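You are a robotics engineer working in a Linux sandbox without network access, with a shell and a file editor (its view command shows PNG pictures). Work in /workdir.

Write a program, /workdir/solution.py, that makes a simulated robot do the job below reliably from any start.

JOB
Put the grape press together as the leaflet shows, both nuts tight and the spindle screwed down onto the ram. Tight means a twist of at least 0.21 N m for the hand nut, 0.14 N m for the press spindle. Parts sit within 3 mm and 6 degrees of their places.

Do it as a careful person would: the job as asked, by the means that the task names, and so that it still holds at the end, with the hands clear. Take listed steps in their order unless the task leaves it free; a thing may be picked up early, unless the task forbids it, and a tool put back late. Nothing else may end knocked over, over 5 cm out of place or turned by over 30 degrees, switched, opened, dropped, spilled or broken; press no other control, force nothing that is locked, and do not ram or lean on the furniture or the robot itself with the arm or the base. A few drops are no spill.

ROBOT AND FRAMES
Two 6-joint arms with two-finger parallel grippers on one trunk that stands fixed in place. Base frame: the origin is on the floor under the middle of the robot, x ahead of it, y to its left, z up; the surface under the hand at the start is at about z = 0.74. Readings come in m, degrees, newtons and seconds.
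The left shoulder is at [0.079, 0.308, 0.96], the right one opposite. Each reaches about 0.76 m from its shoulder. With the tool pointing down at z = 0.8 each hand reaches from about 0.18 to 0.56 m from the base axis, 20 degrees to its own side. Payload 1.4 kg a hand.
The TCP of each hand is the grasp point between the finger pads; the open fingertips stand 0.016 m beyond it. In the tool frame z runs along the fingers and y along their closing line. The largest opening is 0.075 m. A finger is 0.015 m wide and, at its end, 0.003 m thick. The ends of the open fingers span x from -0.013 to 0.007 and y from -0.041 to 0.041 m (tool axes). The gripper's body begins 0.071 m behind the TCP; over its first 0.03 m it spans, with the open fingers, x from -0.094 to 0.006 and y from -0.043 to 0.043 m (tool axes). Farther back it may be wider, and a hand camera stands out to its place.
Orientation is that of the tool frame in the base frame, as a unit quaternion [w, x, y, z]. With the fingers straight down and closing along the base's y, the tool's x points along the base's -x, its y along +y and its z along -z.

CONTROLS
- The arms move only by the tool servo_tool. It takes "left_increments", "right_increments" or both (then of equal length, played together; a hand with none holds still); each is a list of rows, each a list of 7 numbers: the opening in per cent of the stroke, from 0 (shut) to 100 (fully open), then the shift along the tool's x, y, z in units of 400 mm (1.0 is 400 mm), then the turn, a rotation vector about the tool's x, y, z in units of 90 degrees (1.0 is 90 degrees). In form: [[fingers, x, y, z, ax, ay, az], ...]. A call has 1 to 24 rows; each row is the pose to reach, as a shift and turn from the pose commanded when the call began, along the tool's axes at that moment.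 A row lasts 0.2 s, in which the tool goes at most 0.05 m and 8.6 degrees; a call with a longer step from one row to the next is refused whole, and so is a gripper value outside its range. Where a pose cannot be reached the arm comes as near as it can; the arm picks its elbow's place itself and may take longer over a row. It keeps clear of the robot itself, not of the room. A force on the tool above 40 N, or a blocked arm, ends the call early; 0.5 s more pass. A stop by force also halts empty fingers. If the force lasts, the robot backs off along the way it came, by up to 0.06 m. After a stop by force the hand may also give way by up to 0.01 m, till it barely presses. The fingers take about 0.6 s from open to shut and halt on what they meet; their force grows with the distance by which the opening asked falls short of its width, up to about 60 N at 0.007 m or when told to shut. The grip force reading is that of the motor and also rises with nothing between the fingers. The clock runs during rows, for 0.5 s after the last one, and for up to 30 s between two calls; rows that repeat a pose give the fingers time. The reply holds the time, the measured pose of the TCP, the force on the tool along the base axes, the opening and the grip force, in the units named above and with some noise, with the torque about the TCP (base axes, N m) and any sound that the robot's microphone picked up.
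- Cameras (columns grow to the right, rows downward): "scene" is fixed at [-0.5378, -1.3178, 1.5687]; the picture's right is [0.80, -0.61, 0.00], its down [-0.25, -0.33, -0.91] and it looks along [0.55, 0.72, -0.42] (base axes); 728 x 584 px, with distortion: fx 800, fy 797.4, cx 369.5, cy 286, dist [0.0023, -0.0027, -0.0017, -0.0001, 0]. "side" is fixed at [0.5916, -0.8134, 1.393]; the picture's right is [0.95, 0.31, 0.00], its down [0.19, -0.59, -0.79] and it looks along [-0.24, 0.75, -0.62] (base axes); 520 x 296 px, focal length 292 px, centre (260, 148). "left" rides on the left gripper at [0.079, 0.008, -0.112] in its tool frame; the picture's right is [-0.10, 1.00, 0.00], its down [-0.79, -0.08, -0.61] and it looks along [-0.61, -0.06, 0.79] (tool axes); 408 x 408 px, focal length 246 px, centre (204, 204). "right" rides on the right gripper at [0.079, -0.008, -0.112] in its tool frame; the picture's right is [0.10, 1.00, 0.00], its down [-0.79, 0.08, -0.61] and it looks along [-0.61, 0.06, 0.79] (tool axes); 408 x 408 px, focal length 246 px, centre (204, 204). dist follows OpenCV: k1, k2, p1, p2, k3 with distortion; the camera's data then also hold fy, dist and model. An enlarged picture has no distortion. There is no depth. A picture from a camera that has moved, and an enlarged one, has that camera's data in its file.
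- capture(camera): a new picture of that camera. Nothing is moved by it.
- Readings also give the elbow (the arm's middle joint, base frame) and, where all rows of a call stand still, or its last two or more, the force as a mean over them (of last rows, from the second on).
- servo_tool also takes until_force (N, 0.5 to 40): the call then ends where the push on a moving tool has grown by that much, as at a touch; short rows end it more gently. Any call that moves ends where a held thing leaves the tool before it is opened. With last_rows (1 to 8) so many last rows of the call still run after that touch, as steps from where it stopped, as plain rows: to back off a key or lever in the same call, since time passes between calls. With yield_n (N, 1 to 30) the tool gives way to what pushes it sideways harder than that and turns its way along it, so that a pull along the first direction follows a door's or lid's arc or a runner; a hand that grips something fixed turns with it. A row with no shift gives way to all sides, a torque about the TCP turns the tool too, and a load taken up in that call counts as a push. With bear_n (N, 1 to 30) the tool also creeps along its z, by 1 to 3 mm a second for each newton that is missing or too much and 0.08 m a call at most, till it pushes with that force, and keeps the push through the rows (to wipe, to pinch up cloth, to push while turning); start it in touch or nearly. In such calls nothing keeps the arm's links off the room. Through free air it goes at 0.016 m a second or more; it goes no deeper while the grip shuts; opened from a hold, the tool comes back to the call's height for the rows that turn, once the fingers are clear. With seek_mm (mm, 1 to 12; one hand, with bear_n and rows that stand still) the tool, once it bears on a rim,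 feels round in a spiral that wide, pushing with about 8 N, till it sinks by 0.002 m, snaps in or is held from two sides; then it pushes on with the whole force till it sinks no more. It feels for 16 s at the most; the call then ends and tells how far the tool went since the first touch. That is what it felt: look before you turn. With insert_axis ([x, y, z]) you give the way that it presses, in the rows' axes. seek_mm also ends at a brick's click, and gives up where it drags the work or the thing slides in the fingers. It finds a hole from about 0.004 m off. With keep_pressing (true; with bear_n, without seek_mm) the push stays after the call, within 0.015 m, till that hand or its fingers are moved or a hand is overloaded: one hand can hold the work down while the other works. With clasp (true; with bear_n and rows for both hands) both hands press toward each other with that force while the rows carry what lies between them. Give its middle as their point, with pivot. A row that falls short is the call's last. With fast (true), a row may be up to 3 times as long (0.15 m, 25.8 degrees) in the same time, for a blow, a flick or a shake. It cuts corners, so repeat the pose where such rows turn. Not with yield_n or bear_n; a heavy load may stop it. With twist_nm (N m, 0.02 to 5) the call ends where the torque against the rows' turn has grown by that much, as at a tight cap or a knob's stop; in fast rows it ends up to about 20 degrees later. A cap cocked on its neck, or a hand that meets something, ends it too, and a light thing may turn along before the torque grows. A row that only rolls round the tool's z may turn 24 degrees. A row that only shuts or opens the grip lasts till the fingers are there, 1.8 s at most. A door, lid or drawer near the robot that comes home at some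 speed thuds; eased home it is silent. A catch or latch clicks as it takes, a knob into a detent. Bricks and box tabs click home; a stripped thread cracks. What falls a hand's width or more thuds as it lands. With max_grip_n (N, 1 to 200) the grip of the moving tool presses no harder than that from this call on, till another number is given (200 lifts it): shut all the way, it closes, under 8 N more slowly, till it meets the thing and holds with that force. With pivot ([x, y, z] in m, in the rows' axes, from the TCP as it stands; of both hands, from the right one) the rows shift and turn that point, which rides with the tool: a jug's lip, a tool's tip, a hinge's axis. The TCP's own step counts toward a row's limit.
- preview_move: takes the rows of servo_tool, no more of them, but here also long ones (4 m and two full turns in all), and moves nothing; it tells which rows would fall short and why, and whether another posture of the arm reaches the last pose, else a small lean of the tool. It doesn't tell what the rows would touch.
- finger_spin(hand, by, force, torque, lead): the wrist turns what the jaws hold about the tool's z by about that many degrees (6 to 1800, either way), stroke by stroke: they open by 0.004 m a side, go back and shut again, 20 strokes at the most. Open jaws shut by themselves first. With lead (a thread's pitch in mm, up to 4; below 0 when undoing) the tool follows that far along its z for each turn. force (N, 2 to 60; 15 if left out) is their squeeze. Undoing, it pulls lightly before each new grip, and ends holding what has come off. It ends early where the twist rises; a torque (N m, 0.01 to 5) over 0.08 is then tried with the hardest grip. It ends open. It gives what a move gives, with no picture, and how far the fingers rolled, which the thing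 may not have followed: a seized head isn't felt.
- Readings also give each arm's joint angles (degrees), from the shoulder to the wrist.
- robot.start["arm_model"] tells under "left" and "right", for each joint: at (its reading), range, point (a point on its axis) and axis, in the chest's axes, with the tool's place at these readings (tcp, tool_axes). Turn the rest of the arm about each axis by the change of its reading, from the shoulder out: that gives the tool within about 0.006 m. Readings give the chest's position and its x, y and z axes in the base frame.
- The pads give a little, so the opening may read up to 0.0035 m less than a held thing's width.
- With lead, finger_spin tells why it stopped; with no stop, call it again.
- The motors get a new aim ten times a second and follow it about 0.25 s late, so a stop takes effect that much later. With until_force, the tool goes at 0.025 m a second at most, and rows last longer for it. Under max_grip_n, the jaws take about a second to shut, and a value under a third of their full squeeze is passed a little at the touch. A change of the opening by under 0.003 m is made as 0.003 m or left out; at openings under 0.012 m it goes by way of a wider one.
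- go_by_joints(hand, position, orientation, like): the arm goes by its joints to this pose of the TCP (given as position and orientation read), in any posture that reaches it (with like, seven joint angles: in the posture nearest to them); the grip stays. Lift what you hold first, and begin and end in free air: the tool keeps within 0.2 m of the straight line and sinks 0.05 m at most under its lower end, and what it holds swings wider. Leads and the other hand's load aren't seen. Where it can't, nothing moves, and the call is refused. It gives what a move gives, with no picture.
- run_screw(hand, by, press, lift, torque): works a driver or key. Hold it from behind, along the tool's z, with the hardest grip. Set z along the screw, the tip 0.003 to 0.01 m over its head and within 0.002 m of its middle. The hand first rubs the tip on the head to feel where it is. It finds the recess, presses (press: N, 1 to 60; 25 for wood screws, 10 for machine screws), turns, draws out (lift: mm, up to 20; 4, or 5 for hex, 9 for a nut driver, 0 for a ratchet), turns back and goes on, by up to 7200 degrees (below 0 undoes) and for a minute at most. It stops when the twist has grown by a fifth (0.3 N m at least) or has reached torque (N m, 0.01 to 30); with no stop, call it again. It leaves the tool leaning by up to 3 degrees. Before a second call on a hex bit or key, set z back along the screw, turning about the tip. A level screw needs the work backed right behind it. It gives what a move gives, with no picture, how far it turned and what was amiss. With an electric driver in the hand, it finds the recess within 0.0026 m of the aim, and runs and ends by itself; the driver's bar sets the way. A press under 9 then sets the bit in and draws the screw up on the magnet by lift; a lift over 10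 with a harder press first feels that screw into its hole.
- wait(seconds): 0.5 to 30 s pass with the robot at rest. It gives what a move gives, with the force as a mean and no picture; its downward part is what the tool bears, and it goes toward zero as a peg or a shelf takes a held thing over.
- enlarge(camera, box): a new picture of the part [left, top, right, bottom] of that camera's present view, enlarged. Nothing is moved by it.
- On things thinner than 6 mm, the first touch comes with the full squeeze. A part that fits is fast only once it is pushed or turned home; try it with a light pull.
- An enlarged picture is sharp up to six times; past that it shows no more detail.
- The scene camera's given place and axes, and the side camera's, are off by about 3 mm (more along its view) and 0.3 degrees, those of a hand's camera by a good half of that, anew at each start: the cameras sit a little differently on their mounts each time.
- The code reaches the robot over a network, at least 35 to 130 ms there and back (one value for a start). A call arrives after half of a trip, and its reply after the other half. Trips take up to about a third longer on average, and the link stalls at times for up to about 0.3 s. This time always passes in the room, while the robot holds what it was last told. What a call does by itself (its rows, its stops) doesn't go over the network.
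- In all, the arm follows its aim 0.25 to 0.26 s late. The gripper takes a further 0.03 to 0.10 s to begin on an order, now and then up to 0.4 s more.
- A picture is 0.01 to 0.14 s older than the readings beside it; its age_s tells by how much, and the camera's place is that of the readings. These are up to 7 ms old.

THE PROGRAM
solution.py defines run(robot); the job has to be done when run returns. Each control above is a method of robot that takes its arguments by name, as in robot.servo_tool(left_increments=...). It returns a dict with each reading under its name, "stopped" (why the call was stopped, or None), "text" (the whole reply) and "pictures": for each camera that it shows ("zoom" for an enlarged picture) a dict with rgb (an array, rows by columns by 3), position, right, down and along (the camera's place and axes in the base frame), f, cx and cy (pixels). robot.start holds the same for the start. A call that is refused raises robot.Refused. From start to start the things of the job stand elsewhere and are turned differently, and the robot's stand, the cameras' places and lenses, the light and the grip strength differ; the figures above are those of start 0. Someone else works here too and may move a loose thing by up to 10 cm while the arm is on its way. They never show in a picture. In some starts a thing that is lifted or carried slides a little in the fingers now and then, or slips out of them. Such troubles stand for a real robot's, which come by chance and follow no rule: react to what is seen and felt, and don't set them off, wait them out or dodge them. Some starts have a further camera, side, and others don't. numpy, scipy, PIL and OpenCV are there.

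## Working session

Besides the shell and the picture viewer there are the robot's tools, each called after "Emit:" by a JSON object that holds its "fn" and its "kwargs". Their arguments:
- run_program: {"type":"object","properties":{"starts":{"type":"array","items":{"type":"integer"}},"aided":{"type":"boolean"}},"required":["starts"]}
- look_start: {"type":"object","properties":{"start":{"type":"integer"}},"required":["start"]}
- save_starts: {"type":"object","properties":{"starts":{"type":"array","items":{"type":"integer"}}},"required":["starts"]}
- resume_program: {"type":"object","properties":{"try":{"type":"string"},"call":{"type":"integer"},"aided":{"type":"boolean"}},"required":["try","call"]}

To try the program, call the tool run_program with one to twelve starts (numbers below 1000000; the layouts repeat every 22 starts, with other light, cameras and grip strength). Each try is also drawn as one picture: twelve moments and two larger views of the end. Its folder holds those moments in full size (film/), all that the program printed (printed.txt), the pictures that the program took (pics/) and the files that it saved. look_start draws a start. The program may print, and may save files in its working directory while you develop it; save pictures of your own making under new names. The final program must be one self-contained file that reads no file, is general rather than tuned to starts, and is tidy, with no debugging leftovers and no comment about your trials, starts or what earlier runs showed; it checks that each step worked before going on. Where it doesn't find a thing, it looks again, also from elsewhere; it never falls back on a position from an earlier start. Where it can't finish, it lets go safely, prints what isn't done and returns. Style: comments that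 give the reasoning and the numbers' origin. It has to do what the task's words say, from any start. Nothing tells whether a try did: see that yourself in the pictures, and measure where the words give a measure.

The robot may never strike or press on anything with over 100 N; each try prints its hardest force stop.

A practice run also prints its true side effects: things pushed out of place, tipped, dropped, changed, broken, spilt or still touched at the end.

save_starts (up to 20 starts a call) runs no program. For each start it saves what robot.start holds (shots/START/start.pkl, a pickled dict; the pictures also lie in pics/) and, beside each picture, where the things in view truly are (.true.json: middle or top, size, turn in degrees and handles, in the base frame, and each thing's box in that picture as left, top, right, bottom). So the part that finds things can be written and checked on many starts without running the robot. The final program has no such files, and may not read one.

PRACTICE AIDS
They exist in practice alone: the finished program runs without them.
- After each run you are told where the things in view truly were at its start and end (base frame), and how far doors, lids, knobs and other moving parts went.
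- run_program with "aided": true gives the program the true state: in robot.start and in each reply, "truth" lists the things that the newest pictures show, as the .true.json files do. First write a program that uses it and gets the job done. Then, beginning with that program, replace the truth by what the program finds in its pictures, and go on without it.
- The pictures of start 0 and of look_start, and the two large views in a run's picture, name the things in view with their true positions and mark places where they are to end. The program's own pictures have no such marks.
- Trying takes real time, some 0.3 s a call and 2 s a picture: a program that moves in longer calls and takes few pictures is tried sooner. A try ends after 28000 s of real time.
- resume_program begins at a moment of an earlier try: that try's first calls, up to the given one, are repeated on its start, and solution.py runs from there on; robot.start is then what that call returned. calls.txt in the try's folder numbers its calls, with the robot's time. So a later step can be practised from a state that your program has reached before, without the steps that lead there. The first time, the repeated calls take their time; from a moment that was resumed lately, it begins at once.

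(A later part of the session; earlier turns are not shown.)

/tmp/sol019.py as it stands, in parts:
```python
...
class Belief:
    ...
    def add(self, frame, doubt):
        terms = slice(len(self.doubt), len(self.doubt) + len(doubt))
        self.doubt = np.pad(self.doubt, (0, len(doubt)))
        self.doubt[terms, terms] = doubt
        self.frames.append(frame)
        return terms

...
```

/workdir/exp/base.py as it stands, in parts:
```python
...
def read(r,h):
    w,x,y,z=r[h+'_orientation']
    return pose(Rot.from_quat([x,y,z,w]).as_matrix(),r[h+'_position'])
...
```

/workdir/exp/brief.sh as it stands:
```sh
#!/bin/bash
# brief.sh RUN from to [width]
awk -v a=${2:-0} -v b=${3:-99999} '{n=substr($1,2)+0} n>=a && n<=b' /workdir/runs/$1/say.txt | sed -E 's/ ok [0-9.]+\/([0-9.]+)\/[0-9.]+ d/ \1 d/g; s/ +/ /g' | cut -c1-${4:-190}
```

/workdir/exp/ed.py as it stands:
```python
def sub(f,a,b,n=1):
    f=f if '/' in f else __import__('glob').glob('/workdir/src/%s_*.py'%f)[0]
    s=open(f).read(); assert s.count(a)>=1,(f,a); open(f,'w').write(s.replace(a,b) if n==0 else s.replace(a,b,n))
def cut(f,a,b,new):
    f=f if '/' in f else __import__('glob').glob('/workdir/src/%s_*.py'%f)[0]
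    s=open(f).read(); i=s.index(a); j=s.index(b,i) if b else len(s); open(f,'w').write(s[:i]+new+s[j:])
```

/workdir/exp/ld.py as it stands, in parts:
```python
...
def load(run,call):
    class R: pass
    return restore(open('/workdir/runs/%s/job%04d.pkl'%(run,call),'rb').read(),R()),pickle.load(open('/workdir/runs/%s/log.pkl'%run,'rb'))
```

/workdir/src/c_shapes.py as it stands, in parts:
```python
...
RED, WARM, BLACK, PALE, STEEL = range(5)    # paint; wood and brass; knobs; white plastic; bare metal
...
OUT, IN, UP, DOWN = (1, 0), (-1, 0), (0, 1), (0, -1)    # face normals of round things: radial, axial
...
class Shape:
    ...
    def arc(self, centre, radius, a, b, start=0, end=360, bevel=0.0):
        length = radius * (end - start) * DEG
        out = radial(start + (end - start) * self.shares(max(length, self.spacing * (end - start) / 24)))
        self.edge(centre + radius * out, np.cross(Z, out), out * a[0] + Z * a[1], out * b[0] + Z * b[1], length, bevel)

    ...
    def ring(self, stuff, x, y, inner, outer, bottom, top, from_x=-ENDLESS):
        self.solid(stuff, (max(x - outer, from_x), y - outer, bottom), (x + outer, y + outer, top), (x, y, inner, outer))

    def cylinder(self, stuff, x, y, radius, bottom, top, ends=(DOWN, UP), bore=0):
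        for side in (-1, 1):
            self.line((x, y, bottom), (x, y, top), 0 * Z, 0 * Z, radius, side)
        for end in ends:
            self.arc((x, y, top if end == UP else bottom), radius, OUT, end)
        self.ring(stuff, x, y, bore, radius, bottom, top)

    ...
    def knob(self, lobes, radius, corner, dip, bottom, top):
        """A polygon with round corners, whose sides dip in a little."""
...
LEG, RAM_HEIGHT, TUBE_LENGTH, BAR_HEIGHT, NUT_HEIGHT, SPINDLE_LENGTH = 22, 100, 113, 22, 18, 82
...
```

```bash
cd /workdir && exp/brief.sh 024_start0 875 906 170; echo; exp/brief.sh 024_start5 1085 1135 170; cat exp/bench.py; grep -n "def spindle_shape" -A22 src/c_shapes.py; grep -n "def bar_shape" -A12 src/c_shapes.py; sed -n 1,30p src/c_shapes.py | head -5; grep -n "^[A-Z_, ]* = " src/c_shapes.py
```

```text
[875] twist 45 False [ 2. -13. 56.] (1.1 3.8 0.4|0.4 -0.9 3.5)
[880] study pan 0.87 d0.8, nut 0.93 d0.1, z:pan 0.97 d0.2, z:nut 0.80 d0.1 miss(0.1 -0.1 0.5|-0.3 -0.2 0.0) err[-0.3 1.1 -0.6] t0
[880] GOAL spindle
[881] travel 1 (-0.8 -1.0 2.0|-0.8 -0.7 0.3)
[882] travel 1 (-0.2 -1.4 -2.1|-0.5 0.5 0.3)
[885] confirm spindle True 1.00/0.92/0.99 z 0.91/0.97 [ 439. -425. 757.] tilt 73 [13.5 12.9 0.4] 
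[885] SURVEY missing []
[886] travel 1 (-0.4 0.5 2.4|1.2 -0.0 -0.8)
[886] PICK right spindle at [ 439.9 -426.1 756.7] cost 0.8 t=1316
[887] travel 1 (0.3 3.3 0.1|-0.0 -0.1 0.5)
[889] study spin 0.85 d2.0, z:spin 0.79 d1.3 tilt73
[890] settle (-0.8 -1.0 0.0|-0.0 0.3 -0.3) 0 (-0.8 -1.0 0.0|-0.0 0.3 -0.3)
[892] study spin 0.87 d1.5, z:spin 0.80 d0.4 tilt73
[893] settle (-1.4 -1.9 0.5|-0.0 0.2 -0.4) 1 (0.5 0.4 1.6|-0.2 -0.3 0.1)
[894] settle (-0.0 0.1 1.0|-0.2 -0.1 -0.3) 0 (-0.0 0.1 1.0|-0.2 -0.1 -0.3)
[898] study spin 0.96 d0.4, z:spin 0.93 d0.0 tilt73
[898] held (-0.2 0.1 2.5|0.0 -0.7 -0.1) open 49.1 tilt 7
[898] PUT right spindle crossbar [480.6 55.2 870.6] t=1327
[900] travel 2 (-1.9 -2.5 -0.6|-0.1 0.0 0.3)
[902] study cros 0.99 d1.5, spin 0.95 d0.0, z:cros 1.00 d0.2, z:spin 0.94 d0.0 miss(-4.0 -3.7 43.8|-0.3 0.4 0.0) err[-1.3 2.5 0.3] t0
[904] settle (1.3 1.2 2.1|0.7 -0.4 -0.0) 1 (-0.2 0.2 2.0|0.4 -0.1 -0.1)
[906] study cros 1.00 d0.4, spin 0.95 d0.0, z:cros 1.00 d0.4, z:spin 0.92 d0.0 miss(-0.7 -1.2 27.1|-0.4 0.3 0.0) err[-2.3 2.6 0.6] t0

[1085] study spin 0.99 d0.2, z:spin 0.98 d0.2 miss(-12.3 -7.2 7.8|-0.0 -0.6 0.0)
[1086] settle (2.6 0.9 4.4|0.8 -0.4 -0.1) 0 (2.6 0.9 4.4|0.8 -0.4 -0.1)
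[1088] study spin 0.99 d0.1, z:spin 0.98 d0.1 miss(-13.1 -7.8 8.4|0.5 -0.9 0.0)
[1089] settle (0.9 1.0 2.7|0.6 -0.3 -0.3) 0 (0.9 1.0 2.7|0.6 -0.3 -0.3)
[1091] study spin 0.98 d0.1, z:spin 0.98 d0.0 miss(-2.2 -0.5 1.9|0.3 -0.7 0.0)
[1093] creep [0. 0. 7.] 2 lag 2.4 (1.2 1.8 2.4|0.5 -0.5 0.1)
[1093] lower True (1.2 1.8 1.4|0.5 -0.5 0.1)
[1098] study spin 1.00 d0.8, z:spin 0.99 d0.3 miss(-2.9 -1.1 -1.8|0.1 0.3 0.0)
[1102] travel 3 (0.3 1.4 1.8|-0.4 0.4 -0.2)
[1102] PICK left spindle at [431.5 322. 759.1] cost 0.4 t=1513
[1104] travel 2 (-1.2 -2.1 0.3|-0.2 0.0 0.0)
[1106] study spin 0.88 d6.7, z:spin 0.86 d0.3 tilt73
[1108] settle (-1.1 2.6 -2.7|0.1 0.3 0.2) 1 (-0.0 1.0 -0.7|0.3 0.4 0.1)
[1110] study spin 0.89 d1.0, z:spin 0.86 d0.3 tilt73
[1111] settle (0.1 3.2 -0.1|0.1 0.6 0.3) 1 (1.2 -1.0 2.2|-0.3 -0.4 0.1)
[1112] settle (0.5 -0.1 -0.9|-0.3 0.1 -0.2) 0 (0.5 -0.1 -0.9|-0.3 0.1 -0.2)
[1116] study spin 0.88 d0.7, z:spin 0.83 d0.4 tilt73
[1116] held (-1.2 -0.2 -0.1|0.1 0.7 -0.1) open 49.5 tilt 32
[1116] PUT left spindle crossbar [569.2 148.7 870.6] t=1529
[1118] travel 2 (-2.4 0.5 -1.9|0.2 0.9 -0.4)
[1120] study cros 0.99 d0.4, spin 0.86 d0.1, z:cros 0.99 d0.2, z:spin 0.86 d0.4 miss(-3.3 -2.4 42.0|-0.3 0.9 -0.0) err[1.2 2.3 2.5] t2
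[1121] settle (0.6 0.6 -0.8|-0.1 -0.4 0.1) 0 (0.6 0.6 -0.8|-0.1 -0.4 0.1)
[1123] study cros 1.00 d0.1, spin 0.89 d0.1, z:cros 0.99 d0.1, z:spin 0.87 d0.1 miss(-1.1 -2.0 28.3|-0.2 0.3 0.0) err[1.4 2.7 2.8] t2
[1126] creep [-0. -0. 8.] 3 lag -1.8 (-0.6 0.8 -1.8|0.2 0.2 0.1)
[1128] study cros 0.97 d0.1, spin 0.85 d0.0, z:cros 1.00 d0.1, z:spin 0.85 d0.1 miss(-2.1 0.0 17.8|0.1 0.2 0.0) err[1.4 2.4 3.3] t2
[1131] settle (1.4 -1.1 2.2|-0.2 -0.1 -0.1) 3 (0.1 0.4 1.1|0.1 -0.2 -0.0)
[1133] study cros 0.98 d0.2, spin 0.86 d0.0, z:cros 0.99 d0.1, z:spin 0.85 d0.1 miss(-0.6 0.1 18.6|-0.0 0.1 0.0) err[1.7 3.1 3.1] t1
# bench.py RUN [from to] : open-loop replay of the vision events of a run with the present sources
import sys,os,glob,pickle,json,time
run_name=[a for a in sys.argv[1:] if 'start' in a][0]; nums=[int(a) for a in sys.argv[1:] if a.isdigit()]; LO,HI=(nums+[0,99999][len(nums):])
D='/workdir/runs/'+run_name; O='/tmp/b_'+run_name; os.makedirs(O,exist_ok=True); os.chdir(O)
for f in glob.glob('ov*.jpg'): os.remove(f)
exec(''.join(open(f).read() for f in sorted(glob.glob('/workdir/src/*.py')))+open('/workdir/exp/dbg.py').read())
for a in sys.argv[1:]:
    if a.endswith('.py') and 'bench' not in a: exec(open('/workdir/'+a).read())
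F=[f for f in sorted(glob.glob(D+'/pics/*.png'),key=lambda f:int(f.split('/')[-1].split('_')[0])) if '/000_' not in f]; st,events=pickle.load(open(D+'/events.pkl','rb'))
class Rb:
    start=st
    def get(s,p): G['call']=p[3]; return dict(p[1],rgb=cv2.imread(F[p[0]])[...,::-1])
    def capture(s,camera):
        c=[p for p in s.pics if p[2] is None]; p=c[min(s.n,len(c)-1)]; s.n+=1; s.whole=s.get(p); return {'pictures':{camera:s.whole}}
    def enlarge(s,camera,box):
        c=[p for p in s.pics if p[2] is not None]; d=lambda p:np.abs(np.subtract(p[2],box)).max()
        if c and d(min(c,key=d))<(0.3 if s.name=='search' else 9)*(box[2]-box[0]): return {'pictures':{'zoom':s.get(min(c,key=d))}}
        p=s.whole; k=408/(box[2]-box[0]); im=cv2.resize(p['rgb'][box[1]:box[3],box[0]:box[2]],(408,408),interpolation=cv2.INTER_CUBIC)
        return {'pictures':{'zoom':dict(p,rgb=im,f=p['f']*k,cx=(p['cx']-box[0])*k,cy=(p['cy']-box[1])*k)}}
R=Rb(); job=None if os.environ.get('SNAP') else Job(R); G['inev']=1; t0=time.time(); first=0
snaps=sorted(f for f in glob.glob('/tmp/snap_%s_*.pkl'%run_name) if int(f[-8:-4])<=LO)
if snaps and LO: job=restore(open(snaps[-1],'rb').read(),R); first=int(snaps[-1][-8:-4]); G['job']=job
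if os.environ.get('SNAP'): job=restore(open(D+'/job%04d.pkl'%int(os.environ['SNAP']),'rb').read(),R); G['job']=job; first=int(os.environ['SNAP'])
for t in job.world.things: t.shape=t.kind.shape
w=job.world
def thing(c):
    cand=[t for t in w.all(KINDS[c[0]]) if t.known]
    if not cand: return None
    return min(cand,key=lambda t:norm(t.middle-c[1])-(t.held and c[2]))
def place(c):
    if c is None: return None
    if c[0]=='table': return Socket(None,KINDS[c[1]],c[2])
    if c[0]=='rack': return w.racks[c[1]]
    g=job.steps[c[1]][c[2]]; return g.start if c[0]=='start' else g
last=None
for e in events:
    if e['call']<first or e['call']>HI: continue
    if e['name']=='study' and not e['thing'][2] and last!='study' and last!='release' and not LO: snapshot(job,'/tmp/snap_%s_%04d.pkl'%(run_name,e['call']))
    last=e['name']
    if e['name']=='look' and not LO: snapshot(job,'/tmp/snap_%s_%04d.pkl'%(run_name,e['call']))
    if e['name']=='search' and all(t.known for t in w.things): continue
    for h,(q,read,o) in zip(w.hands,e['arms']): h.arm.q,h.arm.read,h.arm.opening=q,read,o
    R.pics,R.n,R.name=e['pics'],0,e['name']; G['call']=e['call']; G['truth']=e['truth']; hand=w.hands[e.get('side')=='right']
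    t=thing(e['thing']) if 'thing' in e else 1
    if t is None: say('no thing',e['name'],KINDS[e['thing'][0]].name); continue
    try:
        if e['name']=='look': w.look(hand)
        elif e['name']=='search': w.search(hand); say('search: missing',[t.kind.name for t in w.things if not t.known])
        elif e['name']=='study': job.workers[hand].study(t,place(e['place']))
        elif e['name']=='glance': job.workers[hand].glance(t,place(e['place']))
        elif e['name']=='bed': w.bed(t,place(e['place']))
        elif e['name']=='grasp': say('PICK',t.kind.name); w.grasp(hand,t,Grip(e['grip'],0))
        elif e['name']=='release': say('RELEASE',t.kind.name); w.release(t,place(e['place']))
    except Trouble: pass
flush_pic(); print('%.0f s'%(time.time()-t0))
285:def spindle_shape():
286-    s = Shape(2, finest=1500)
287-    s.knob(6, 25.25, 12.7, 0.1, 66.9, 79)
288-    s.ring(BLACK, 0, 0, 0, 20, 65.5, SPINDLE_LENGTH - 1)
289-    s.cylinder(BLACK, 0, 0, 9.65, 59, 65, ends=(DOWN,))
290-    s.cylinder(STEEL, 0, 0, 5.65, 4, 59, ends=())
291-    s.arc(0 * Z, 3.8, (1, -0.6), DOWN)
292-    s.ring(STEEL, 0, 0, 0, 3.8, 0, 4)
293-    return s.done()
294-
295-
296-def stand_shape(half_x, half_y, top):
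297-    """A white block on a thin black foot."""
298-    s = Shape(4)
299-    s.box(PALE, (-half_x, -half_y, 3.7), (half_x, half_y, top))
300-    return s
301-
302-
303-def tube_stand_shape():
304-    s = stand_shape(30, 70, PEG_FOOT)
305-    for y in (-PEG_Y, PEG_Y):
306-        s.ring(PALE, 0, y, 0, 5, PEG_FOOT, PEG_TOP)
307-    return s.done()
265:def bar_shape():
266-    s = Shape(3)
267-    s.box(RED, (-118, -15, 0), (118, 15, BAR_HEIGHT))
268-    for x, radius in ((-ROD_X, 6), (0, 6.85), (ROD_X, 6)):
269-        s.hole(x, 0, BAR_HEIGHT, radius)
270-        s.hole(x, 0, 0, radius, DOWN)
271-    return s.done()
272-
273-
274-def nut_shape():
275-    s = Shape(1.5)
276-    s.knob(8, 16, 3.8, 0.3, 5.2, 16.2)
277-    s.ring(BLACK, 0, 0, 0, 14, 15, NUT_HEIGHT - 0.2)


# ---------------------------------------------------------------------------
# Shapes: edges to find a thing by, solids to keep clear of and to be hidden by
# ---------------------------------------------------------------------------
6:RED, WARM, BLACK, PALE, STEEL = range(5)    # paint; wood and brass; knobs; white plastic; bare metal
7:TELLING = np.array([1, 1, 1, 0.25, 0.15])   # how much each colour says: the table is pale too, and steel mirrors
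8:OUT, IN, UP, DOWN = (1, 0), (-1, 0), (0, 1), (0, -1)    # face normals of round things: radial, axial
9:ENDLESS = 9000.0
10:FINEST = 4000
101:        E, S = np.vstack(self.samples), np.array(self.solids, float)
173:FLOOR, ROD_X, ROD_TOP = 12, 100, 170
174:DISH_FLOOR, SIEVE_STEP, SIEVE_HOLE = 4, 10, 1.6
175:EYE_X, EYE_Y, EYE_TOP = 10, 77, 78
176:LEG, RAM_HEIGHT, TUBE_LENGTH, BAR_HEIGHT, NUT_HEIGHT, SPINDLE_LENGTH = 22, 100, 113, 22, 18, 82
177:PEG_Y, PEG_FOOT, PEG_TOP, HOLDER_TOP = 35, 16, 51, 40
178:STAPLE_HOLES, SPINDLE_HOLE = (-70, -5), 68
```

```bash
cd /workdir && python3 - <<'E'
import json,glob
seen=set()
for f in sorted(glob.glob('shots/*/*.true.json')+glob.glob('shots/*/pics/*.true.json')):
    d=json.load(open(f)); d=d['things'] if isinstance(d,dict) else d
    for t in d:
        if t['name'] in('press spindle','crossbar','hand nut'):
            k=(t['name'],tuple(t['size']),t.get('tilt'),t['centre'][2])
            if k not in seen: seen.add(k); print(f.split('/')[1],{a:b for a,b in t.items() if a!='box'})
E
cat exp/fitsp.py; cat exp/x_keep.py; grep -n "def knob" -A25 src/c_shapes.py
```

```text
0 {'name': 'crossbar', 'centre': [0.26, -0.173, 0.751], 'size': [0.236, 0.03, 0.022], 'yaw': 88.0, 'tilt': 0, 'foot_top_z': [0.74, 0.762]}
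0 {'name': 'hand nut', 'centre': [0.432, -0.363, 0.749], 'size': [0.032, 0.032, 0.018], 'yaw': -130.0, 'tilt': 0, 'foot_top_z': [0.74, 0.758]}
0 {'name': 'press spindle', 'centre': [0.426, -0.438, 0.757], 'size': [0.05, 0.05, 0.082], 'yaw': 75.0, 'tilt': 73, 'foot_top_z': [0.713, 0.801]}
19 {'name': 'press spindle', 'centre': [0.502, -0.304, 0.756], 'size': [0.05, 0.05, 0.082], 'yaw': -2.0, 'tilt': 73, 'foot_top_z': [0.71, 0.802]}
25 {'name': 'press spindle', 'centre': [0.552, -0.195, 0.781], 'size': [0.05, 0.05, 0.082], 'yaw': 35.0, 'tilt': 180, 'foot_top_z': [0.74, 0.822]}
28 {'name': 'press spindle', 'centre': [0.575, -0.209, 0.781], 'size': [0.05, 0.05, 0.082], 'yaw': -126.0, 'tilt': 0, 'foot_top_z': [0.74, 0.822]}
exec(open('/workdir/exp/ld.py').read())
K=[k for f in glob.glob('/tmp/keep_SPINDLE_*') for k in pickle.load(open(f,'rb')) if k[2]/k[4][2,3]>2400]
names='R corner dip bottom top hubr hubz shank tipr conez'.split()
p=np.array([25,7,-.2,68.5,81.2,9.2,61,5.5,3.6,4.])
def build(p):
    R,corner,dip,bottom,top,hubr,hubz,shank,tipr,conez=p
    s=Shape(2,finest=4000)
    s.knob(6,R,corner,dip,bottom,top)
    s.ring(BLACK,0,0,0,20,66.5,81.5)
    s.cylinder(BLACK,0,0,hubr,hubz,hubz+5,ends=(DOWN,))
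    s.cylinder(STEEL,0,0,shank,conez,hubz,ends=())
    s.arc(0*Z,tipr,(1,-.6),DOWN)
    s.ring(STEEL,0,0,0,tipr,0,conez)
    s.done(); return s
free=[1,2,3,4,5,6,7,8] if len(sys.argv)<2 else [0,1,2,3,5,6,7,8]
if len(sys.argv)>1: p[4]=float(sys.argv[1])
p[3:7:3]-=2
V=[View(k[1],k[2],k[3]) for k in K]; P=[k[4]@shift(0,0,2*MM) for k in K]
for it in range(14):
    s=build(p); ss=[build(p+1e-3*np.eye(10)[j]) for j in free]; rows=[]; rhs=[]; n=len(free)
    ims=[]
    for i,(k,v) in enumerate(zip(K,V)):
        eye=inv(P[i])[:3,3]; o=s.outline(eye,most=9999); px,nr,dr=trace(v,P[i],o); ok=v.inside(px)
        pts=apply(P[i],o.lifted); ce,ra=k[5:7]; al=np.clip(pts@ce.T/(pts**2).sum(1)[:,None],0,1); ok&=~(lengths(ce-al[...,None]*pts[:,None])<ra).any(1)
        J=np.zeros((len(px),n+6*len(K)))
        for j,t in enumerate(ss):
            o2=t.outline(eye,most=9999)
            if len(o2.points)==len(o.points): J[:,j]=((v.project(apply(P[i],o2.points))-px)*nr).sum(1)/1e-3
        J[:,n+6*i:n+6*i+6]=slopes(v,P[i],o.points,nr)*[MM,MM,MM,DEG,DEG,DEG]
        reach=max(2.5,9-it); off=np.zeros(len(px)); cl=off.copy(); off[ok],cl[ok]=v.edges_near(px[ok],nr[ok],reach)
        w=np.sqrt(cl/(1+(off/(.4*reach))**2)); rows.append(J*w[:,None]); rhs.append(off*w)
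        im=cv2.resize(np.clip((k[1]/255.)**.6*255,0,255).astype('u1')[...,::-1],None,fx=1.5,fy=1.5)
        for u,o_,c in zip(((px+.5)*1.5-.5)[ok],off[ok],cl[ok]): cv2.circle(im,tuple((u*16).round().astype(int)),16,(0,255,0) if c>.25 and abs(o_)<1.3 else (255,128,0) if c>.25 else (0,0,255),-1,cv2.LINE_AA,4)
        ims.append(im)
    A=np.vstack(rows); b=np.concatenate(rhs); x=np.linalg.solve(A.T@A+np.eye(A.shape[1])*3,A.T@b)
    p[free]+=x[:n]
    for i in range(len(K)): P[i]=moved(P[i],x[n+6*i:n+6*i+6]*[MM,MM,MM,DEG,DEG,DEG])
print({a:round(b,2) for a,b in zip(names,p.tolist())},np.sqrt((b**2).mean()))
for k,T in zip(K,P): print(k[0],'tip was',k[4][:3,3]/MM,'now',T[:3,3]/MM,'knob',apply(k[4],Z*.0745)/MM,apply(T,Z*.0745)/MM)
cv2.imwrite('/workdir/mine/m.png',np.vstack([np.hstack(ims[:3]),np.hstack(ims[-3:])]))
import atexit
KEEP=[]
_tk=World.take
def tk(s,fit,frame,camera):
    _tk(s,fit,frame,camera)
    if isinstance(frame,Thing) and frame.kind is globals()[os.environ['KIND']] and fit.scale>900:
        v=G['view']; ce,ra=s.robot_balls(camera)
        KEEP.append((G['call'],v.rgb.astype('u1'),v.focal,v.centre,inv(camera.pose)@frame.pose,ce,ra,frame.held))
World.take=tk
wrapm(World,'picture',after=lambda s,v,*a:G.update(view=v))
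atexit.register(lambda:pickle.dump(KEEP,open('/tmp/keep_%s_%s.pkl'%(os.environ['KIND'],run_name),'wb')))
87:    def knob(self, lobes, radius, corner, dip, bottom, top):
88-        """A polygon with round corners, whose sides dip in a little."""
89-        half = 180 / lobes
90-        for angle in np.arange(lobes) * 2 * half:
91-            here, there = (radius - corner) * radial([angle, angle + 2 * half])
92-            before, after = radial([angle - half, angle + half])
93-            for z, end in ((bottom, DOWN), (top, UP)):
94-                out = after * (corner - dip) + Z * z
95-                self.line(here + out, there + out, after, Z * end[1])
96-                self.arc(here + Z * z, corner, OUT, end, angle - half, angle + half)
97-            self.line(here + Z * bottom, here + Z * top, before, after, corner)
98-        self.ring(BLACK, 0, 0, 0, (radius - corner) * math.cos(half * DEG) + corner - dip, bottom, top)
99-
100-    def done(self):
101-        E, S = np.vstack(self.samples), np.array(self.solids, float)
102-        self.points, self.tangents, self.face_a, self.face_b = (E[:, k:k + 3] for k in (0, 3, 6, 9))
103-        (self.bevel, self.side, self.length), self.edges = E[:, 12:15].T, E[:, 15].astype(int)
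104-        self.low, self.high, self.axis = S[:, 0:3] * MM, S[:, 3:6] * MM, S[:, 6:8] * MM
105-        self.inner, self.outer = S[:, 8] * MM, S[:, 9] * MM
106-        self.bounds = np.array([self.low.min(axis=0), self.high.max(axis=0)])
107-        self.middle = self.bounds.mean(axis=0)
108-        # The skin: points spread evenly just over the surface; under each is a spot to take the colour at.
109-        cloud = np.random.default_rng(0).uniform(self.bounds[0] - MM, self.bounds[1] + MM, (12000, 3))
110-        self.skin = cloud[np.abs(self.distance(cloud) - MM) < 0.8 * MM][:260]
111-        slope = np.stack([self.distance(self.skin + e * 1e-5) - self.distance(self.skin) for e in np.eye(3)], axis=1)
112-        self.spots = self.skin - unit(slope) * (self.distance(self.skin)[:, None] + MM)
```

```bash
cd /workdir && cat src/d_vision.py
```

```text
# ---------------------------------------------------------------------------
# Pictures: scoring and fitting a shape's pose against one picture
# ---------------------------------------------------------------------------
SLANTS = 8              # edge directions told apart when scanning
WIDEST_SCAN = 24        # pixels to either side; farther searches use a reduced picture
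DARKWARD = 0.35         # pixels for each unit of log contrast; with it, whole and enlarged pictures agree
EDGE_ERROR = 0.25 * MM  # how true the shapes' edges are


def camera_pose(picture):
    u, _, v = np.linalg.svd(np.array([picture[axis] for axis in ("right", "down", "along")]).T)
    T = shift(*picture["position"])
    T[:3, :3] = u @ v
    return T


class View:
    """A picture and what is worked out from it. Poses and points are in the camera's frame."""

    def __init__(self, rgb, focal, centre):
        self.rgb, self.focal, self.centre = np.asarray(rgb, np.float32), focal, np.asarray(centre, float)
        self.size = np.array(self.rgb.shape[1::-1])
        # Logarithms make a contrast count the same in light and shade; the 20 keeps black from being all grain.
        self.tones = cv2.GaussianBlur(np.log(self.rgb + 20), (0, 0), 0.8)
        self.blind = np.zeros(self.rgb.shape[:2], np.float32)

    @classmethod
    def of(cls, picture, balance=1):
        return cls(picture["rgb"] * np.float32(balance), picture["f"], (picture["cx"] - 0.5, picture["cy"] - 0.5))

    def project(self, points):
        return self.centre + self.focal * points[..., :2] / np.maximum(points[..., 2:], 1e-3)

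    def inside(self, pixels, margin=3):
        return ((pixels > margin) & (pixels < self.size - 1 - margin)).all(axis=-1)

    @cached_property
    def halved(self):
        view = View(cv2.pyrDown(self.rgb), self.focal / 2, self.centre / 2)
        view.blind, view.stuffs = cv2.pyrDown(self.blind), [cv2.pyrDown(stuff) for stuff in self.stuffs]
        return view

    def reduced(self, scale):
        """The picture halved until a pixel is about `scale` of the present ones."""
        return self.halved.reduced(scale / 2) if scale > 1.5 and self.size.min() > 60 else self

    @cached_property
    def gradients(self):
        return cv2.Sobel(self.tones, -1, 1, 0) / 8, cv2.Sobel(self.tones, -1, 0, 1) / 8

    @cached_property
    def grain(self):
        """The gradient that blank surfaces show."""
        return float(np.percentile(np.hypot(*map(lengths, self.gradients)), 35))

    @cached_property
    def stuffs(self):
        """For each stuff, a map of how much the pixels look like it."""
        hue, saturation, value = cv2.split(cv2.cvtColor(cv2.GaussianBlur(self.rgb, (0, 0), 0.6) / 255, cv2.COLOR_RGB2HSV))
        hue = (hue + 60) % 360 - 60
        # With the white balanced, the table's saturation is under 0.2 and that of wood over 0.45.
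        # Red lies round a hue of 0 degrees, wood and brass at 20 to 50.
        coloured = ramp(saturation, 0.26, 0.38) * ramp(value, 0.06, 0.12)
        red = coloured * ramp(hue, 19, 12) * ramp(hue, -40, -25)
        warm = coloured * ramp(hue, 10, 17) * ramp(hue, 70, 58)
        grey = 1 - np.maximum(red, warm)
        black = ramp(value / np.percentile(value, 92), 0.5, 0.33) * grey
        return [stuff.astype(np.float32) for stuff in (red, warm, black, grey - black, grey)]

    @cached_property
    def layers(self):
        """One map of edges for each slant, then one for each stuff."""
        gx, gy = self.gradients
        slopes = [lengths(gx * math.cos(a) + gy * math.sin(a)) for a in np.arange(SLANTS) * math.pi / SLANTS]
        layers = []
        for k, slope in enumerate(slopes):
            edges = ramp(slope - 1.3 * slopes[k - SLANTS // 2], self.grain, self.grain + 0.03) * (1 - self.blind)
            # Where edges lie all about, as on print, a match says little.
            layers.append(cv2.GaussianBlur(edges, (0, 0), 0.9) - cv2.blur(edges, (15, 15)))
        return np.array(layers + [stuff * (1 - self.blind) for stuff in self.stuffs], np.float32)

    @cached_property
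    def padded(self):
        return np.pad(self.layers, ((0, 0), (2 * WIDEST_SCAN,) * 2, (2 * WIDEST_SCAN,) * 2))

    def windows(self, layers, pixels, weights, reach):
        """The weighted sum of the layers' surroundings at the pixels."""
        corner = np.round(pixels).astype(int) + 2 * WIDEST_SCAN - reach
        side = 2 * reach + 1
        near = ((corner >= 0) & (corner + side <= self.size + 4 * WIDEST_SCAN)).all(axis=1)
        stack = sliding_window_view(self.padded, (side, side), axis=(1, 2))
        return np.tensordot(weights[near].astype(np.float32), stack[layers[near], corner[near, 1], corner[near, 0]], 1)

    def dots(self, radius):
        """The pixels of spots of about that radius which are darker than all round them."""
        grey = cv2.GaussianBlur(self.tones.mean(axis=2), (0, 0), 0.4 * radius)
        n = math.ceil(2 * radius)
        around = cv2.erode(grey, cv2.circle(np.zeros((2 * n + 1,) * 2, np.uint8), (n, n), n, 1))
        y, x = np.array(np.nonzero(((around > grey + 0.03 + self.grain) & (grey == cv2.erode(grey, None)))[1:-1, 1:-1])) + 1
        before, after = np.c_[grey[y, x - 1], grey[y - 1, x]], np.c_[grey[y, x + 1], grey[y + 1, x]]
        return np.c_[x, y] + (before - after) / (2 * (before + after) - 4 * grey[y, x, None] + 1e-9)

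    def edges_near(self, pixels, normals, reach):
        """How far along each normal the likeliest edge lies, and how clear it is (0 to 1)."""
        offsets = np.arange(-math.ceil(reach) - 1, math.ceil(reach) + 1.1, 0.5)
        lines = pixels[:, None] + normals[:, None] * offsets[:, None]
        along = normals[:, None, ::-1] * [1.5, -1.5]
        tones = sum(cv2.remap(self.tones, (lines + k * along).astype(np.float32), None, cv2.INTER_LINEAR,
                              borderMode=cv2.BORDER_REPLICATE) for k in (-1, 0, 1)) / 3
        slope, offsets = lengths(tones[:, 2:] - tones[:, :-2]), offsets[2:-2]
        before, here, after = slope[:, :-2], slope[:, 1:-1], slope[:, 2:]
        merit = np.minimum(here, 0.12) * (here > before) * (here >= after) * np.exp(-0.5 * (offsets / (0.6 * reach)) ** 2)
        best = np.arange(len(pixels)), merit.argmax(axis=1)
        peak = 0.25 * (before - after)[best] / np.minimum((before + after - 2 * here)[best], -1e-6)
        # In logarithms, a blurred edge seems to lie toward its dark side, by a share of its rise.
        dark_side = DARKWARD * (tones[:, 4:] - tones[:, :-4]).mean(axis=2)[best]
        floor = 0.006 + 1.5 * self.grain
        return offsets[best[1]] + np.clip(peak, -0.5, 0.5) + dark_side, ramp(here[best], floor, floor + 0.05) * (merit[best] > 0)


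def trace(view, pose, outline):
    """Pixels, normals and lengths in pixels of edge samples."""
    pixels = view.project(apply(pose, outline.points))
    along = view.project(apply(pose, outline.points + outline.pieces)) - pixels
    return pixels, unit(along)[:, ::-1] * [1, -1], lengths(along)


def slopes(view, pose, points, normals):
    """How many pixels each point goes along its normal, for a step along the shape's axes."""
    seen_at = apply(pose, points)
    depthward = -(normals * seen_at[:, :2]).sum(axis=1) / seen_at[:, 2]
    slope = (np.c_[normals, depthward] * view.focal / seen_at[:, 2:]) @ pose[:3, :3]
    return np.c_[slope, np.cross(points, slope)]


def variants(view, shape, pose, doubt):
    """Poses to start a fit from. It finds plain shifts by itself, but other changes of the outline only
    within some 3 pixels, so these are tried along the two ways in which the doubt warps it the most."""
    outline = shape.outline(inv(pose)[:3, 3], most=150)
    pixels, normals, _ = trace(view, pose, outline)
    shown = view.inside(pixels) & (apply(pose, outline.points)[:, 2] > 0.02)
    poses = [pose]
    if shown.sum() > 10:
        points, normals, root = outline.points[shown], normals[shown], np.linalg.cholesky(doubt)
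        J = slopes(view, pose, points, normals) @ root
        shifts = np.linalg.lstsq(normals, J, rcond=0.05)[0]
        _, sizes, ways = np.linalg.svd((J - normals @ shifts) / math.sqrt(len(J)), full_matrices=False)
        depth = apply(pose, points)[:, 2].mean()
        for size, way, most in zip(sizes, ways, (5, 2)):
            count = min(round(2 * size / 2.5), most)
            for sigmas in np.setdiff1d(np.linspace(-2, 2, 2 * count + 1), 0) if count else ():
                poses.append(shift(*-sigmas * shifts @ way * depth / view.focal, 0) @ moved(pose, sigmas * root @ way))
    return poses


def scan(view, shape, pose, reach, hidden=None):
    """How well edges and colours agree with the picture, for each shift of the shape across it."""
    eye = inv(pose)[:3, 3]
    outline = shape.outline(eye, most=220)
    few = np.arange(min(len(shape.skin), 110))
    few = few[~shape.hides(shape.skin[few], eye)]
    if hidden:
        outline, few = outline.only(~hidden(outline.lifted)), few[~hidden(shape.skin[few])]
    pixels, normals, spans = trace(view, pose, outline)
    slants = np.round(np.arctan2(normals[:, 1], normals[:, 0]) / math.pi * SLANTS).astype(int) % SLANTS
    edges = view.windows(slants, pixels, spans / (spans.sum() + 1e-9), reach)
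    spots, weights = view.project(apply(pose, shape.spots[few])), shape.telling(eye)[few]
    return edges, view.windows(SLANTS + shape.stuff[few], spots, weights / (weights.sum() + 1e-9), reach)


def shifted(view, shape, pose, scores):
    """The pose shifted across the picture to where the scores peak."""
    peak = np.array(np.unravel_index(scores.argmax(), scores.shape))[::-1] - len(scores) // 2
    return shift(*(peak * apply(pose, shape.middle)[2] / view.focal), 0) @ pose


class Fit:
    """A shape's pose fitted to a picture, from a guess whose covariance is `doubt`, or from a better `start`.

    pose      in the camera's frame
    weight    what the picture alone says of it: the inverse covariance of a step along the shape's axes
    share     how much of the outline is in view, and pixels: how long that is
    support   how much of that lies on edges of the picture
    colour    how much of the surface in view has the right colour
    """

    def __init__(self, view, shape, guess, doubt, hidden=None, start=None, reach=None):
        depth = max(apply(guess, shape.middle)[2], 0.03)
        view = view.reduced(view.focal / depth / shape.finest)
        self.view, self.shape, self.pose = view, shape, guess if start is None else start
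        self.guess, self.prior = guess, np.linalg.inv(doubt)
        self.hidden = (lambda points: hidden(apply(self.pose, points))) if hidden else None
        self.share = self.pixels = self.support = self.colour = 0.0
        self.scale = view.focal / depth
        about_middle = adjoint(shift(*-shape.middle))
        across = guess[:2, :3] @ (about_middle @ doubt @ about_middle.T)[:3, :3] @ guess[:2, :3].T
        if self.draw_in(self.scale * (reach or math.sqrt(np.linalg.eigvalsh(across)[-1]))):
            spots, eye = view.project(apply(self.pose, shape.spots)), inv(self.pose)[:3, 3]
            seen = view.inside(spots) & ~shape.hides(shape.skin, eye)
            if hidden:
                seen &= ~self.hidden(shape.skin)
            weights, (x, y) = shape.telling(eye)[seen], np.round(spots[seen]).astype(int).T
            colours = [view.stuffs[stuff][j - 1:j + 2, i - 1:i + 2].max() for stuff, i, j in zip(shape.stuff[seen], x, y)]
            self.colour = (weights @ np.array(colours) + 0.7) / (weights.sum() + 1)

    @property
    def merit(self):
        return self.support + 0.5 * self.colour

    @property
    def sure(self):
        return self.support > 0.8 and self.colour > 0.7

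    def draw_in(self, sigma):
        """Scans a reduced picture some `sigma` pixels round the pose, then refines it up to full size."""
        coarse = self.view.reduced(max(sigma / 6, min(sigma / 2, self.shape.radius * self.scale / 40)))
        sigma *= coarse.focal / self.view.focal
        reach = int(np.clip(3 * sigma, 2, WIDEST_SCAN))
        edges, colour = scan(coarse, self.shape, self.pose, reach, self.hidden)
        away = np.hypot(*np.mgrid[-reach:reach + 1, -reach:reach + 1]) / (sigma + 1)
        self.pose = shifted(coarse, self.shape, self.pose, edges + 0.3 * colour - 0.008 * away ** 2)
        levels = [self.view]
        while levels[0] is not coarse:
            levels.insert(0, levels[0].halved)
        return (all(self.refine(level, (5, 4, 3, 3) if level is coarse else (3, 2.5, 2)) for level in levels)
                and self.refine(self.view, (2, 2)))

    def samples(self, view, shape):
        """The part of the outline that the picture can show."""
        outline = shape.outline(inv(self.pose)[:3, 3])
        pixels, _, drawn = trace(view, self.pose, outline)
        seen = view.inside(pixels) & (apply(self.pose, outline.points)[:, 2] > 0.02)
        if self.hidden:
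            seen[seen] = ~self.hidden(outline.lifted[seen])
        spans = lengths(outline.pieces)
        self.share, self.pixels = spans[seen].sum() / (spans.sum() + 1e-9), drawn[seen].sum()
        return outline.only(seen)

    def step(self, view, outline, normals, off, weights):
        """A Gauss-Newton step that moves the samples by `off` pixels along their normals."""
        J = np.c_[slopes(view, self.pose, outline.points, normals), off]
        # An edge may be drawn wrong as a whole, however many pixels show it. That much is left unexplained.
        members = (outline.edges == np.unique(outline.edges)[:, None]) * weights
        sums, firm = members @ J, (EDGE_ERROR * self.scale * view.focal / self.view.focal) ** -2
        M = J.T @ (J * weights[:, None]) - sums.T @ (sums / (members.sum(axis=1)[:, None] + firm))
        self.weight, self.pull = M[:6, :6], M[:6, 6]
        step = np.linalg.solve(self.weight + self.prior, self.pull + self.prior @ step_to(self.pose, self.guess))
        self.pose, self.pull = moved(self.pose, step), self.pull - self.weight @ step

    def refine(self, view, reaches):
        """Draws the outline onto the nearest edges."""
        outline = self.samples(view, self.shape)
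        if len(outline.points) < 8:
            return False
        for reach in reaches:
            pixels, normals, drawn = trace(view, self.pose, outline)
            off, clear = view.edges_near(pixels, normals, reach)
            # Eight pixels of clear edge count as one measurement good to a pixel.
            counts = np.minimum(drawn / 8, 1)
            self.step(view, outline, normals, off, counts * clear / (1 + (off / (0.4 * reach)) ** 2))
        slack = 0.1 * MM * self.scale
        on_edge = ramp(clear, 0, 0.4) * ramp(np.abs(off), 1.8 + slack, 0.9 + slack)
        counts = counts * np.where(on_edge > 0.5, np.sqrt(outline.bound), outline.bound)
        self.support = counts @ on_edge / counts.sum() if view is self.view else 0.0
        return True


class SieveFit(Fit):
    """The dish's rim is faint and doubled, but its holes are crisp. They lie on circles, whatever its turn."""

    def draw_in(self, sigma):
        view = self.view
        points = self.samples(view, SIEVE).points
        holes = view.dots(SIEVE_HOLE * MM * self.scale)
        if len(points) < 60 or not len(holes):
            return len(points) >= 60
        pitch = 1.2 * MM * self.scale
        steps = np.arange(-(count := min(math.ceil(3 * sigma / pitch), 20)), count + 1) * pitch
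        shifts = np.stack(np.meshgrid(steps, steps), axis=-1)
        tree = KDTree(view.project(apply(self.pose, points)))
        away = tree.query(holes - shifts[:, :, None], distance_upper_bound=2 * pitch)[0]
        scores = np.exp(-(away / pitch) ** 2).sum(axis=-1) - 0.3 * (lengths(shifts) / (sigma + pitch)) ** 2
        self.pose = shift(*shifts.reshape(-1, 2)[scores.argmax()] / self.scale, 0) @ self.pose
        outline = self.samples(view, SIEVE)
        if len(outline.points) < 60:
            return False
        for reach in np.array([2, 1.5, 1, 0.7, 0.7]) * MM * self.scale:
            pixels, normals, _ = trace(view, self.pose, outline)
            away, k = KDTree(pixels).query(holes)
            off, near = ((holes - pixels[k]) * normals[k]).sum(axis=1), away < 2 * reach
            self.step(view, outline.only(k), normals[k], off, 4 * near / (1 + (off / (0.5 * reach)) ** 2))
        # Each circle has six holes more than the last, so they are 2 pi / 6 circle steps apart.
        expected = lengths(outline.pieces).sum() / (SIEVE_STEP * MM * math.tau / 6)
        self.support = min(1.0, (near & (np.abs(off) < reach)).sum() / (0.85 * expected))
        return True
```

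```bash
cd /workdir && cat > /tmp/e1.py <<'E'
exec(open('/workdir/exp/ed.py').read())
sub('c','''    s.knob(6, 25.25, 12.7, 0.1, 66.9, 79)
    s.ring(BLACK, 0, 0, 0, 20, 65.5, SPINDLE_LENGTH - 1)
    s.cylinder(BLACK, 0, 0, 9.65, 59, 65, ends=(DOWN,))
    s.cylinder(STEEL, 0, 0, 5.65, 4, 59, ends=())
    s.arc(0 * Z, 3.8, (1, -0.6), DOWN)
    s.ring(STEEL, 0, 0, 0, 3.8, 0, 4)''','''    s.knob(6, 25.9, 13, 0.1, 68.5, 80.9)
    s.ring(BLACK, 0, 0, 0, 20, 67.2, SPINDLE_LENGTH)
    s.cylinder(BLACK, 0, 0, 9.9, 60.5, 66.6, ends=(DOWN,))
    s.cylinder(STEEL, 0, 0, 5.8, 4, 60.5, ends=())
    s.arc(0 * Z, 3.9, (1, -0.6), DOWN)
    s.ring(STEEL, 0, 0, 0, 3.9, 0, 4)''')
E
python3 /tmp/e1.py; export OMP_NUM_THREADS=1 OPENBLAS_NUM_THREADS=1
(SNAP=880 python3 exp/bench.py 024_start0 880 940; grep "study" /tmp/b_024_start0/say.txt | cut -c1-200 | sed -E 's/ ok [0-9.]+\/([0-9.]+)\/[0-9.]+ d/ \1 d/g; s/ +/ /g') > /tmp/o1 2>&1 &
grep GOAL runs/024_start5/say.txt | tail -12 | head -3; S=$(grep "GOAL spindle" runs/024_start5/say.txt | head -1 | tr -d '[' | cut -d']' -f1)
SNAP=$S python3 exp/bench.py 024_start5 $S 1170; grep "study" /tmp/b_024_start5/say.txt | cut -c1-200 | sed -E 's/ ok [0-9.]+\/([0-9.]+)\/[0-9.]+ d/ \1 d/g; s/ +/ /g'; wait; cat /tmp/o1
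```

```text
[709] GOAL nut
[900] GOAL nut
[1065] GOAL spindle
9 s
[1070] study spin 1.00 d1.5, z:spin 0.99 d0.6 tilt73
[1075] study spin 1.00 d0.6, z:spin 0.99 d0.3 tilt73
[1080] study spin 0.99 d1.2, z:spin 0.96 d0.4 tilt73
[1085] study spin 1.00 d0.2, z:spin 0.98 d0.2 miss(-13.0 -7.4 2.8|0.1 -0.5 0.0)
[1088] study spin 1.00 d0.2, z:spin 0.99 d0.1 miss(-14.0 -8.1 3.2|0.7 -0.7 0.0)
[1091] study spin 1.00 d0.1, z:spin 0.99 d0.0 miss(-3.1 -0.8 -3.4|0.4 -0.5 0.0)
[1098] study spin 1.00 d1.1, z:spin 0.99 d0.2 miss(-3.7 -1.5 -7.7|0.2 0.7 0.0)
[1106] study spin 0.87 d6.7, z:spin 0.88 d0.5 tilt73
[1110] study spin 0.88 d1.0, z:spin 0.85 d0.3 tilt73
[1116] study spin 0.87 d0.3, z:spin 0.82 d0.5 tilt73
[1120] study cros 0.99 d0.4, spin 0.88 d0.1, z:cros 1.00 d0.2, z:spin 0.87 d0.4 miss(-1.1 -1.3 39.6|-0.2 0.8 -0.0) err[0.4 0.1 0.6] t2
[1123] study cros 0.99 d0.2, spin 0.91 d0.1, z:cros 1.00 d0.1, z:spin 0.89 d0.0 miss(1.4 -0.7 25.8|-0.2 0.3 -0.0) err[0.6 0.1 0.8] t2
[1128] study cros 0.98 d0.2, spin 0.88 d0.0, z:cros 0.99 d0.1, z:spin 0.88 d0.1 miss(0.1 1.2 15.2|0.1 0.3 0.0) err[ 0.6 -0. 1.2] t2
[1133] study cros 0.99 d0.1, spin 0.88 d0.0, z:cros 0.99 d0.1, z:spin 0.87 d0.1 miss(1.5 1.2 16.0|0.0 0.2 0.0) err[0.9 0.9 1. ] t1
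[1142] study cros 0.99 d0.1, spin 0.91 d0.2, z:cros 0.99 d0.1, z:spin 0.90 d0.2 miss(2.3 1.5 26.3|0.4 -0.6 -0.0) err[0.8 1.8 1.3] t1
[1147] study cros 0.99 d0.1, spin 0.88 d0.1, z:cros 1.00 d0.1, z:spin 0.89 d0.1 miss(3.2 1.5 18.2|0.2 -0.3 -0.0) err[1.3 1.8 1.2] t0
[1159] study cros 1.00 d0.2, spin 0.89 d0.0, z:cros 1.00 d0.1, z:spin 0.87 d0.1 miss(1.0 1.2 24.1|0.1 0.2 -0.0) err[0.3 2.3 1.1] t1
[1164] study cros 0.99 d0.2, spin 0.88 d0.0, z:cros 1.00 d0.0, z:spin 0.87 d0.0 miss(3.5 1.9 18.2|0.2 -0.1 -0.0) err[0.2 1.2 1.2] t1
[1171] study cros 1.00 d0.1, spin 0.89 d0.1, z:cros 0.99 d0.1, z:spin 0.87 d0.0 miss(-0.5 0.3 23.4|0.2 0.1 -0.0) err[0.5 1.3 1.4] t1
14 s
[889] study spin 0.89 d2.2, z:spin 0.83 d0.2 tilt73
[892] study spin 0.89 d1.5, z:spin 0.82 d0.2 tilt73
[898] study spin 0.96 d0.4, z:spin 0.93 d0.0 tilt73
[902] study cros 0.99 d2.4, spin 0.95 d0.1, z:cros 1.00 d0.1, z:spin 0.94 d0.0 miss(-1.3 -3.6 43.5|-0.3 0.5 0.0) err[0.7 0.6 0.5] t0
[906] study cros 1.00 d0.3, spin 0.94 d0.0, z:cros 1.00 d0.3, z:spin 0.93 d0.0 miss(2.0 -1.0 26.8|-0.4 0.5 0.0) err[-0.1 0.7 0.8] t0
[911] study cros 1.00 d1.2, spin 0.95 d0.0, z:cros 1.00 d0.4, z:spin 0.93 d0.0 miss(2.6 2.2 20.8|0.1 0.3 0.0) err[0.4 0.2 0.8] t0
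[919] study cros 1.00 d0.7, spin 0.95 d0.0, z:cros 0.98 d0.1, z:spin 0.93 d0.0 miss(1.4 0.0 28.3|-0.3 0.2 0.0) err[0.1 0.9 0.3] t0
[924] study cros 1.00 d1.0, spin 0.96 d0.0, z:cros 1.00 d0.3, z:spin 0.92 d0.0 miss(3.5 0.2 21.0|-0.0 0.1 0.0) err[-0.6 0.4 1. ] t1
[932] study cros 1.00 d0.2, spin 0.95 d0.0, z:cros 1.00 d0.1, z:spin 0.93 d0.0 miss(3.7 -0.2 29.1|0.1 0.2 0.0) err[0.2 0.9 1.1] t1
[937] study cros 0.99 d0.4, spin 0.95 d0.0, z:cros 1.00 d0.1, z:spin 0.94 d0.0 miss(3.7 -0.6 19.3|-0.1 0.7 0.0) err[0.2 0.5 0.3] t0
```

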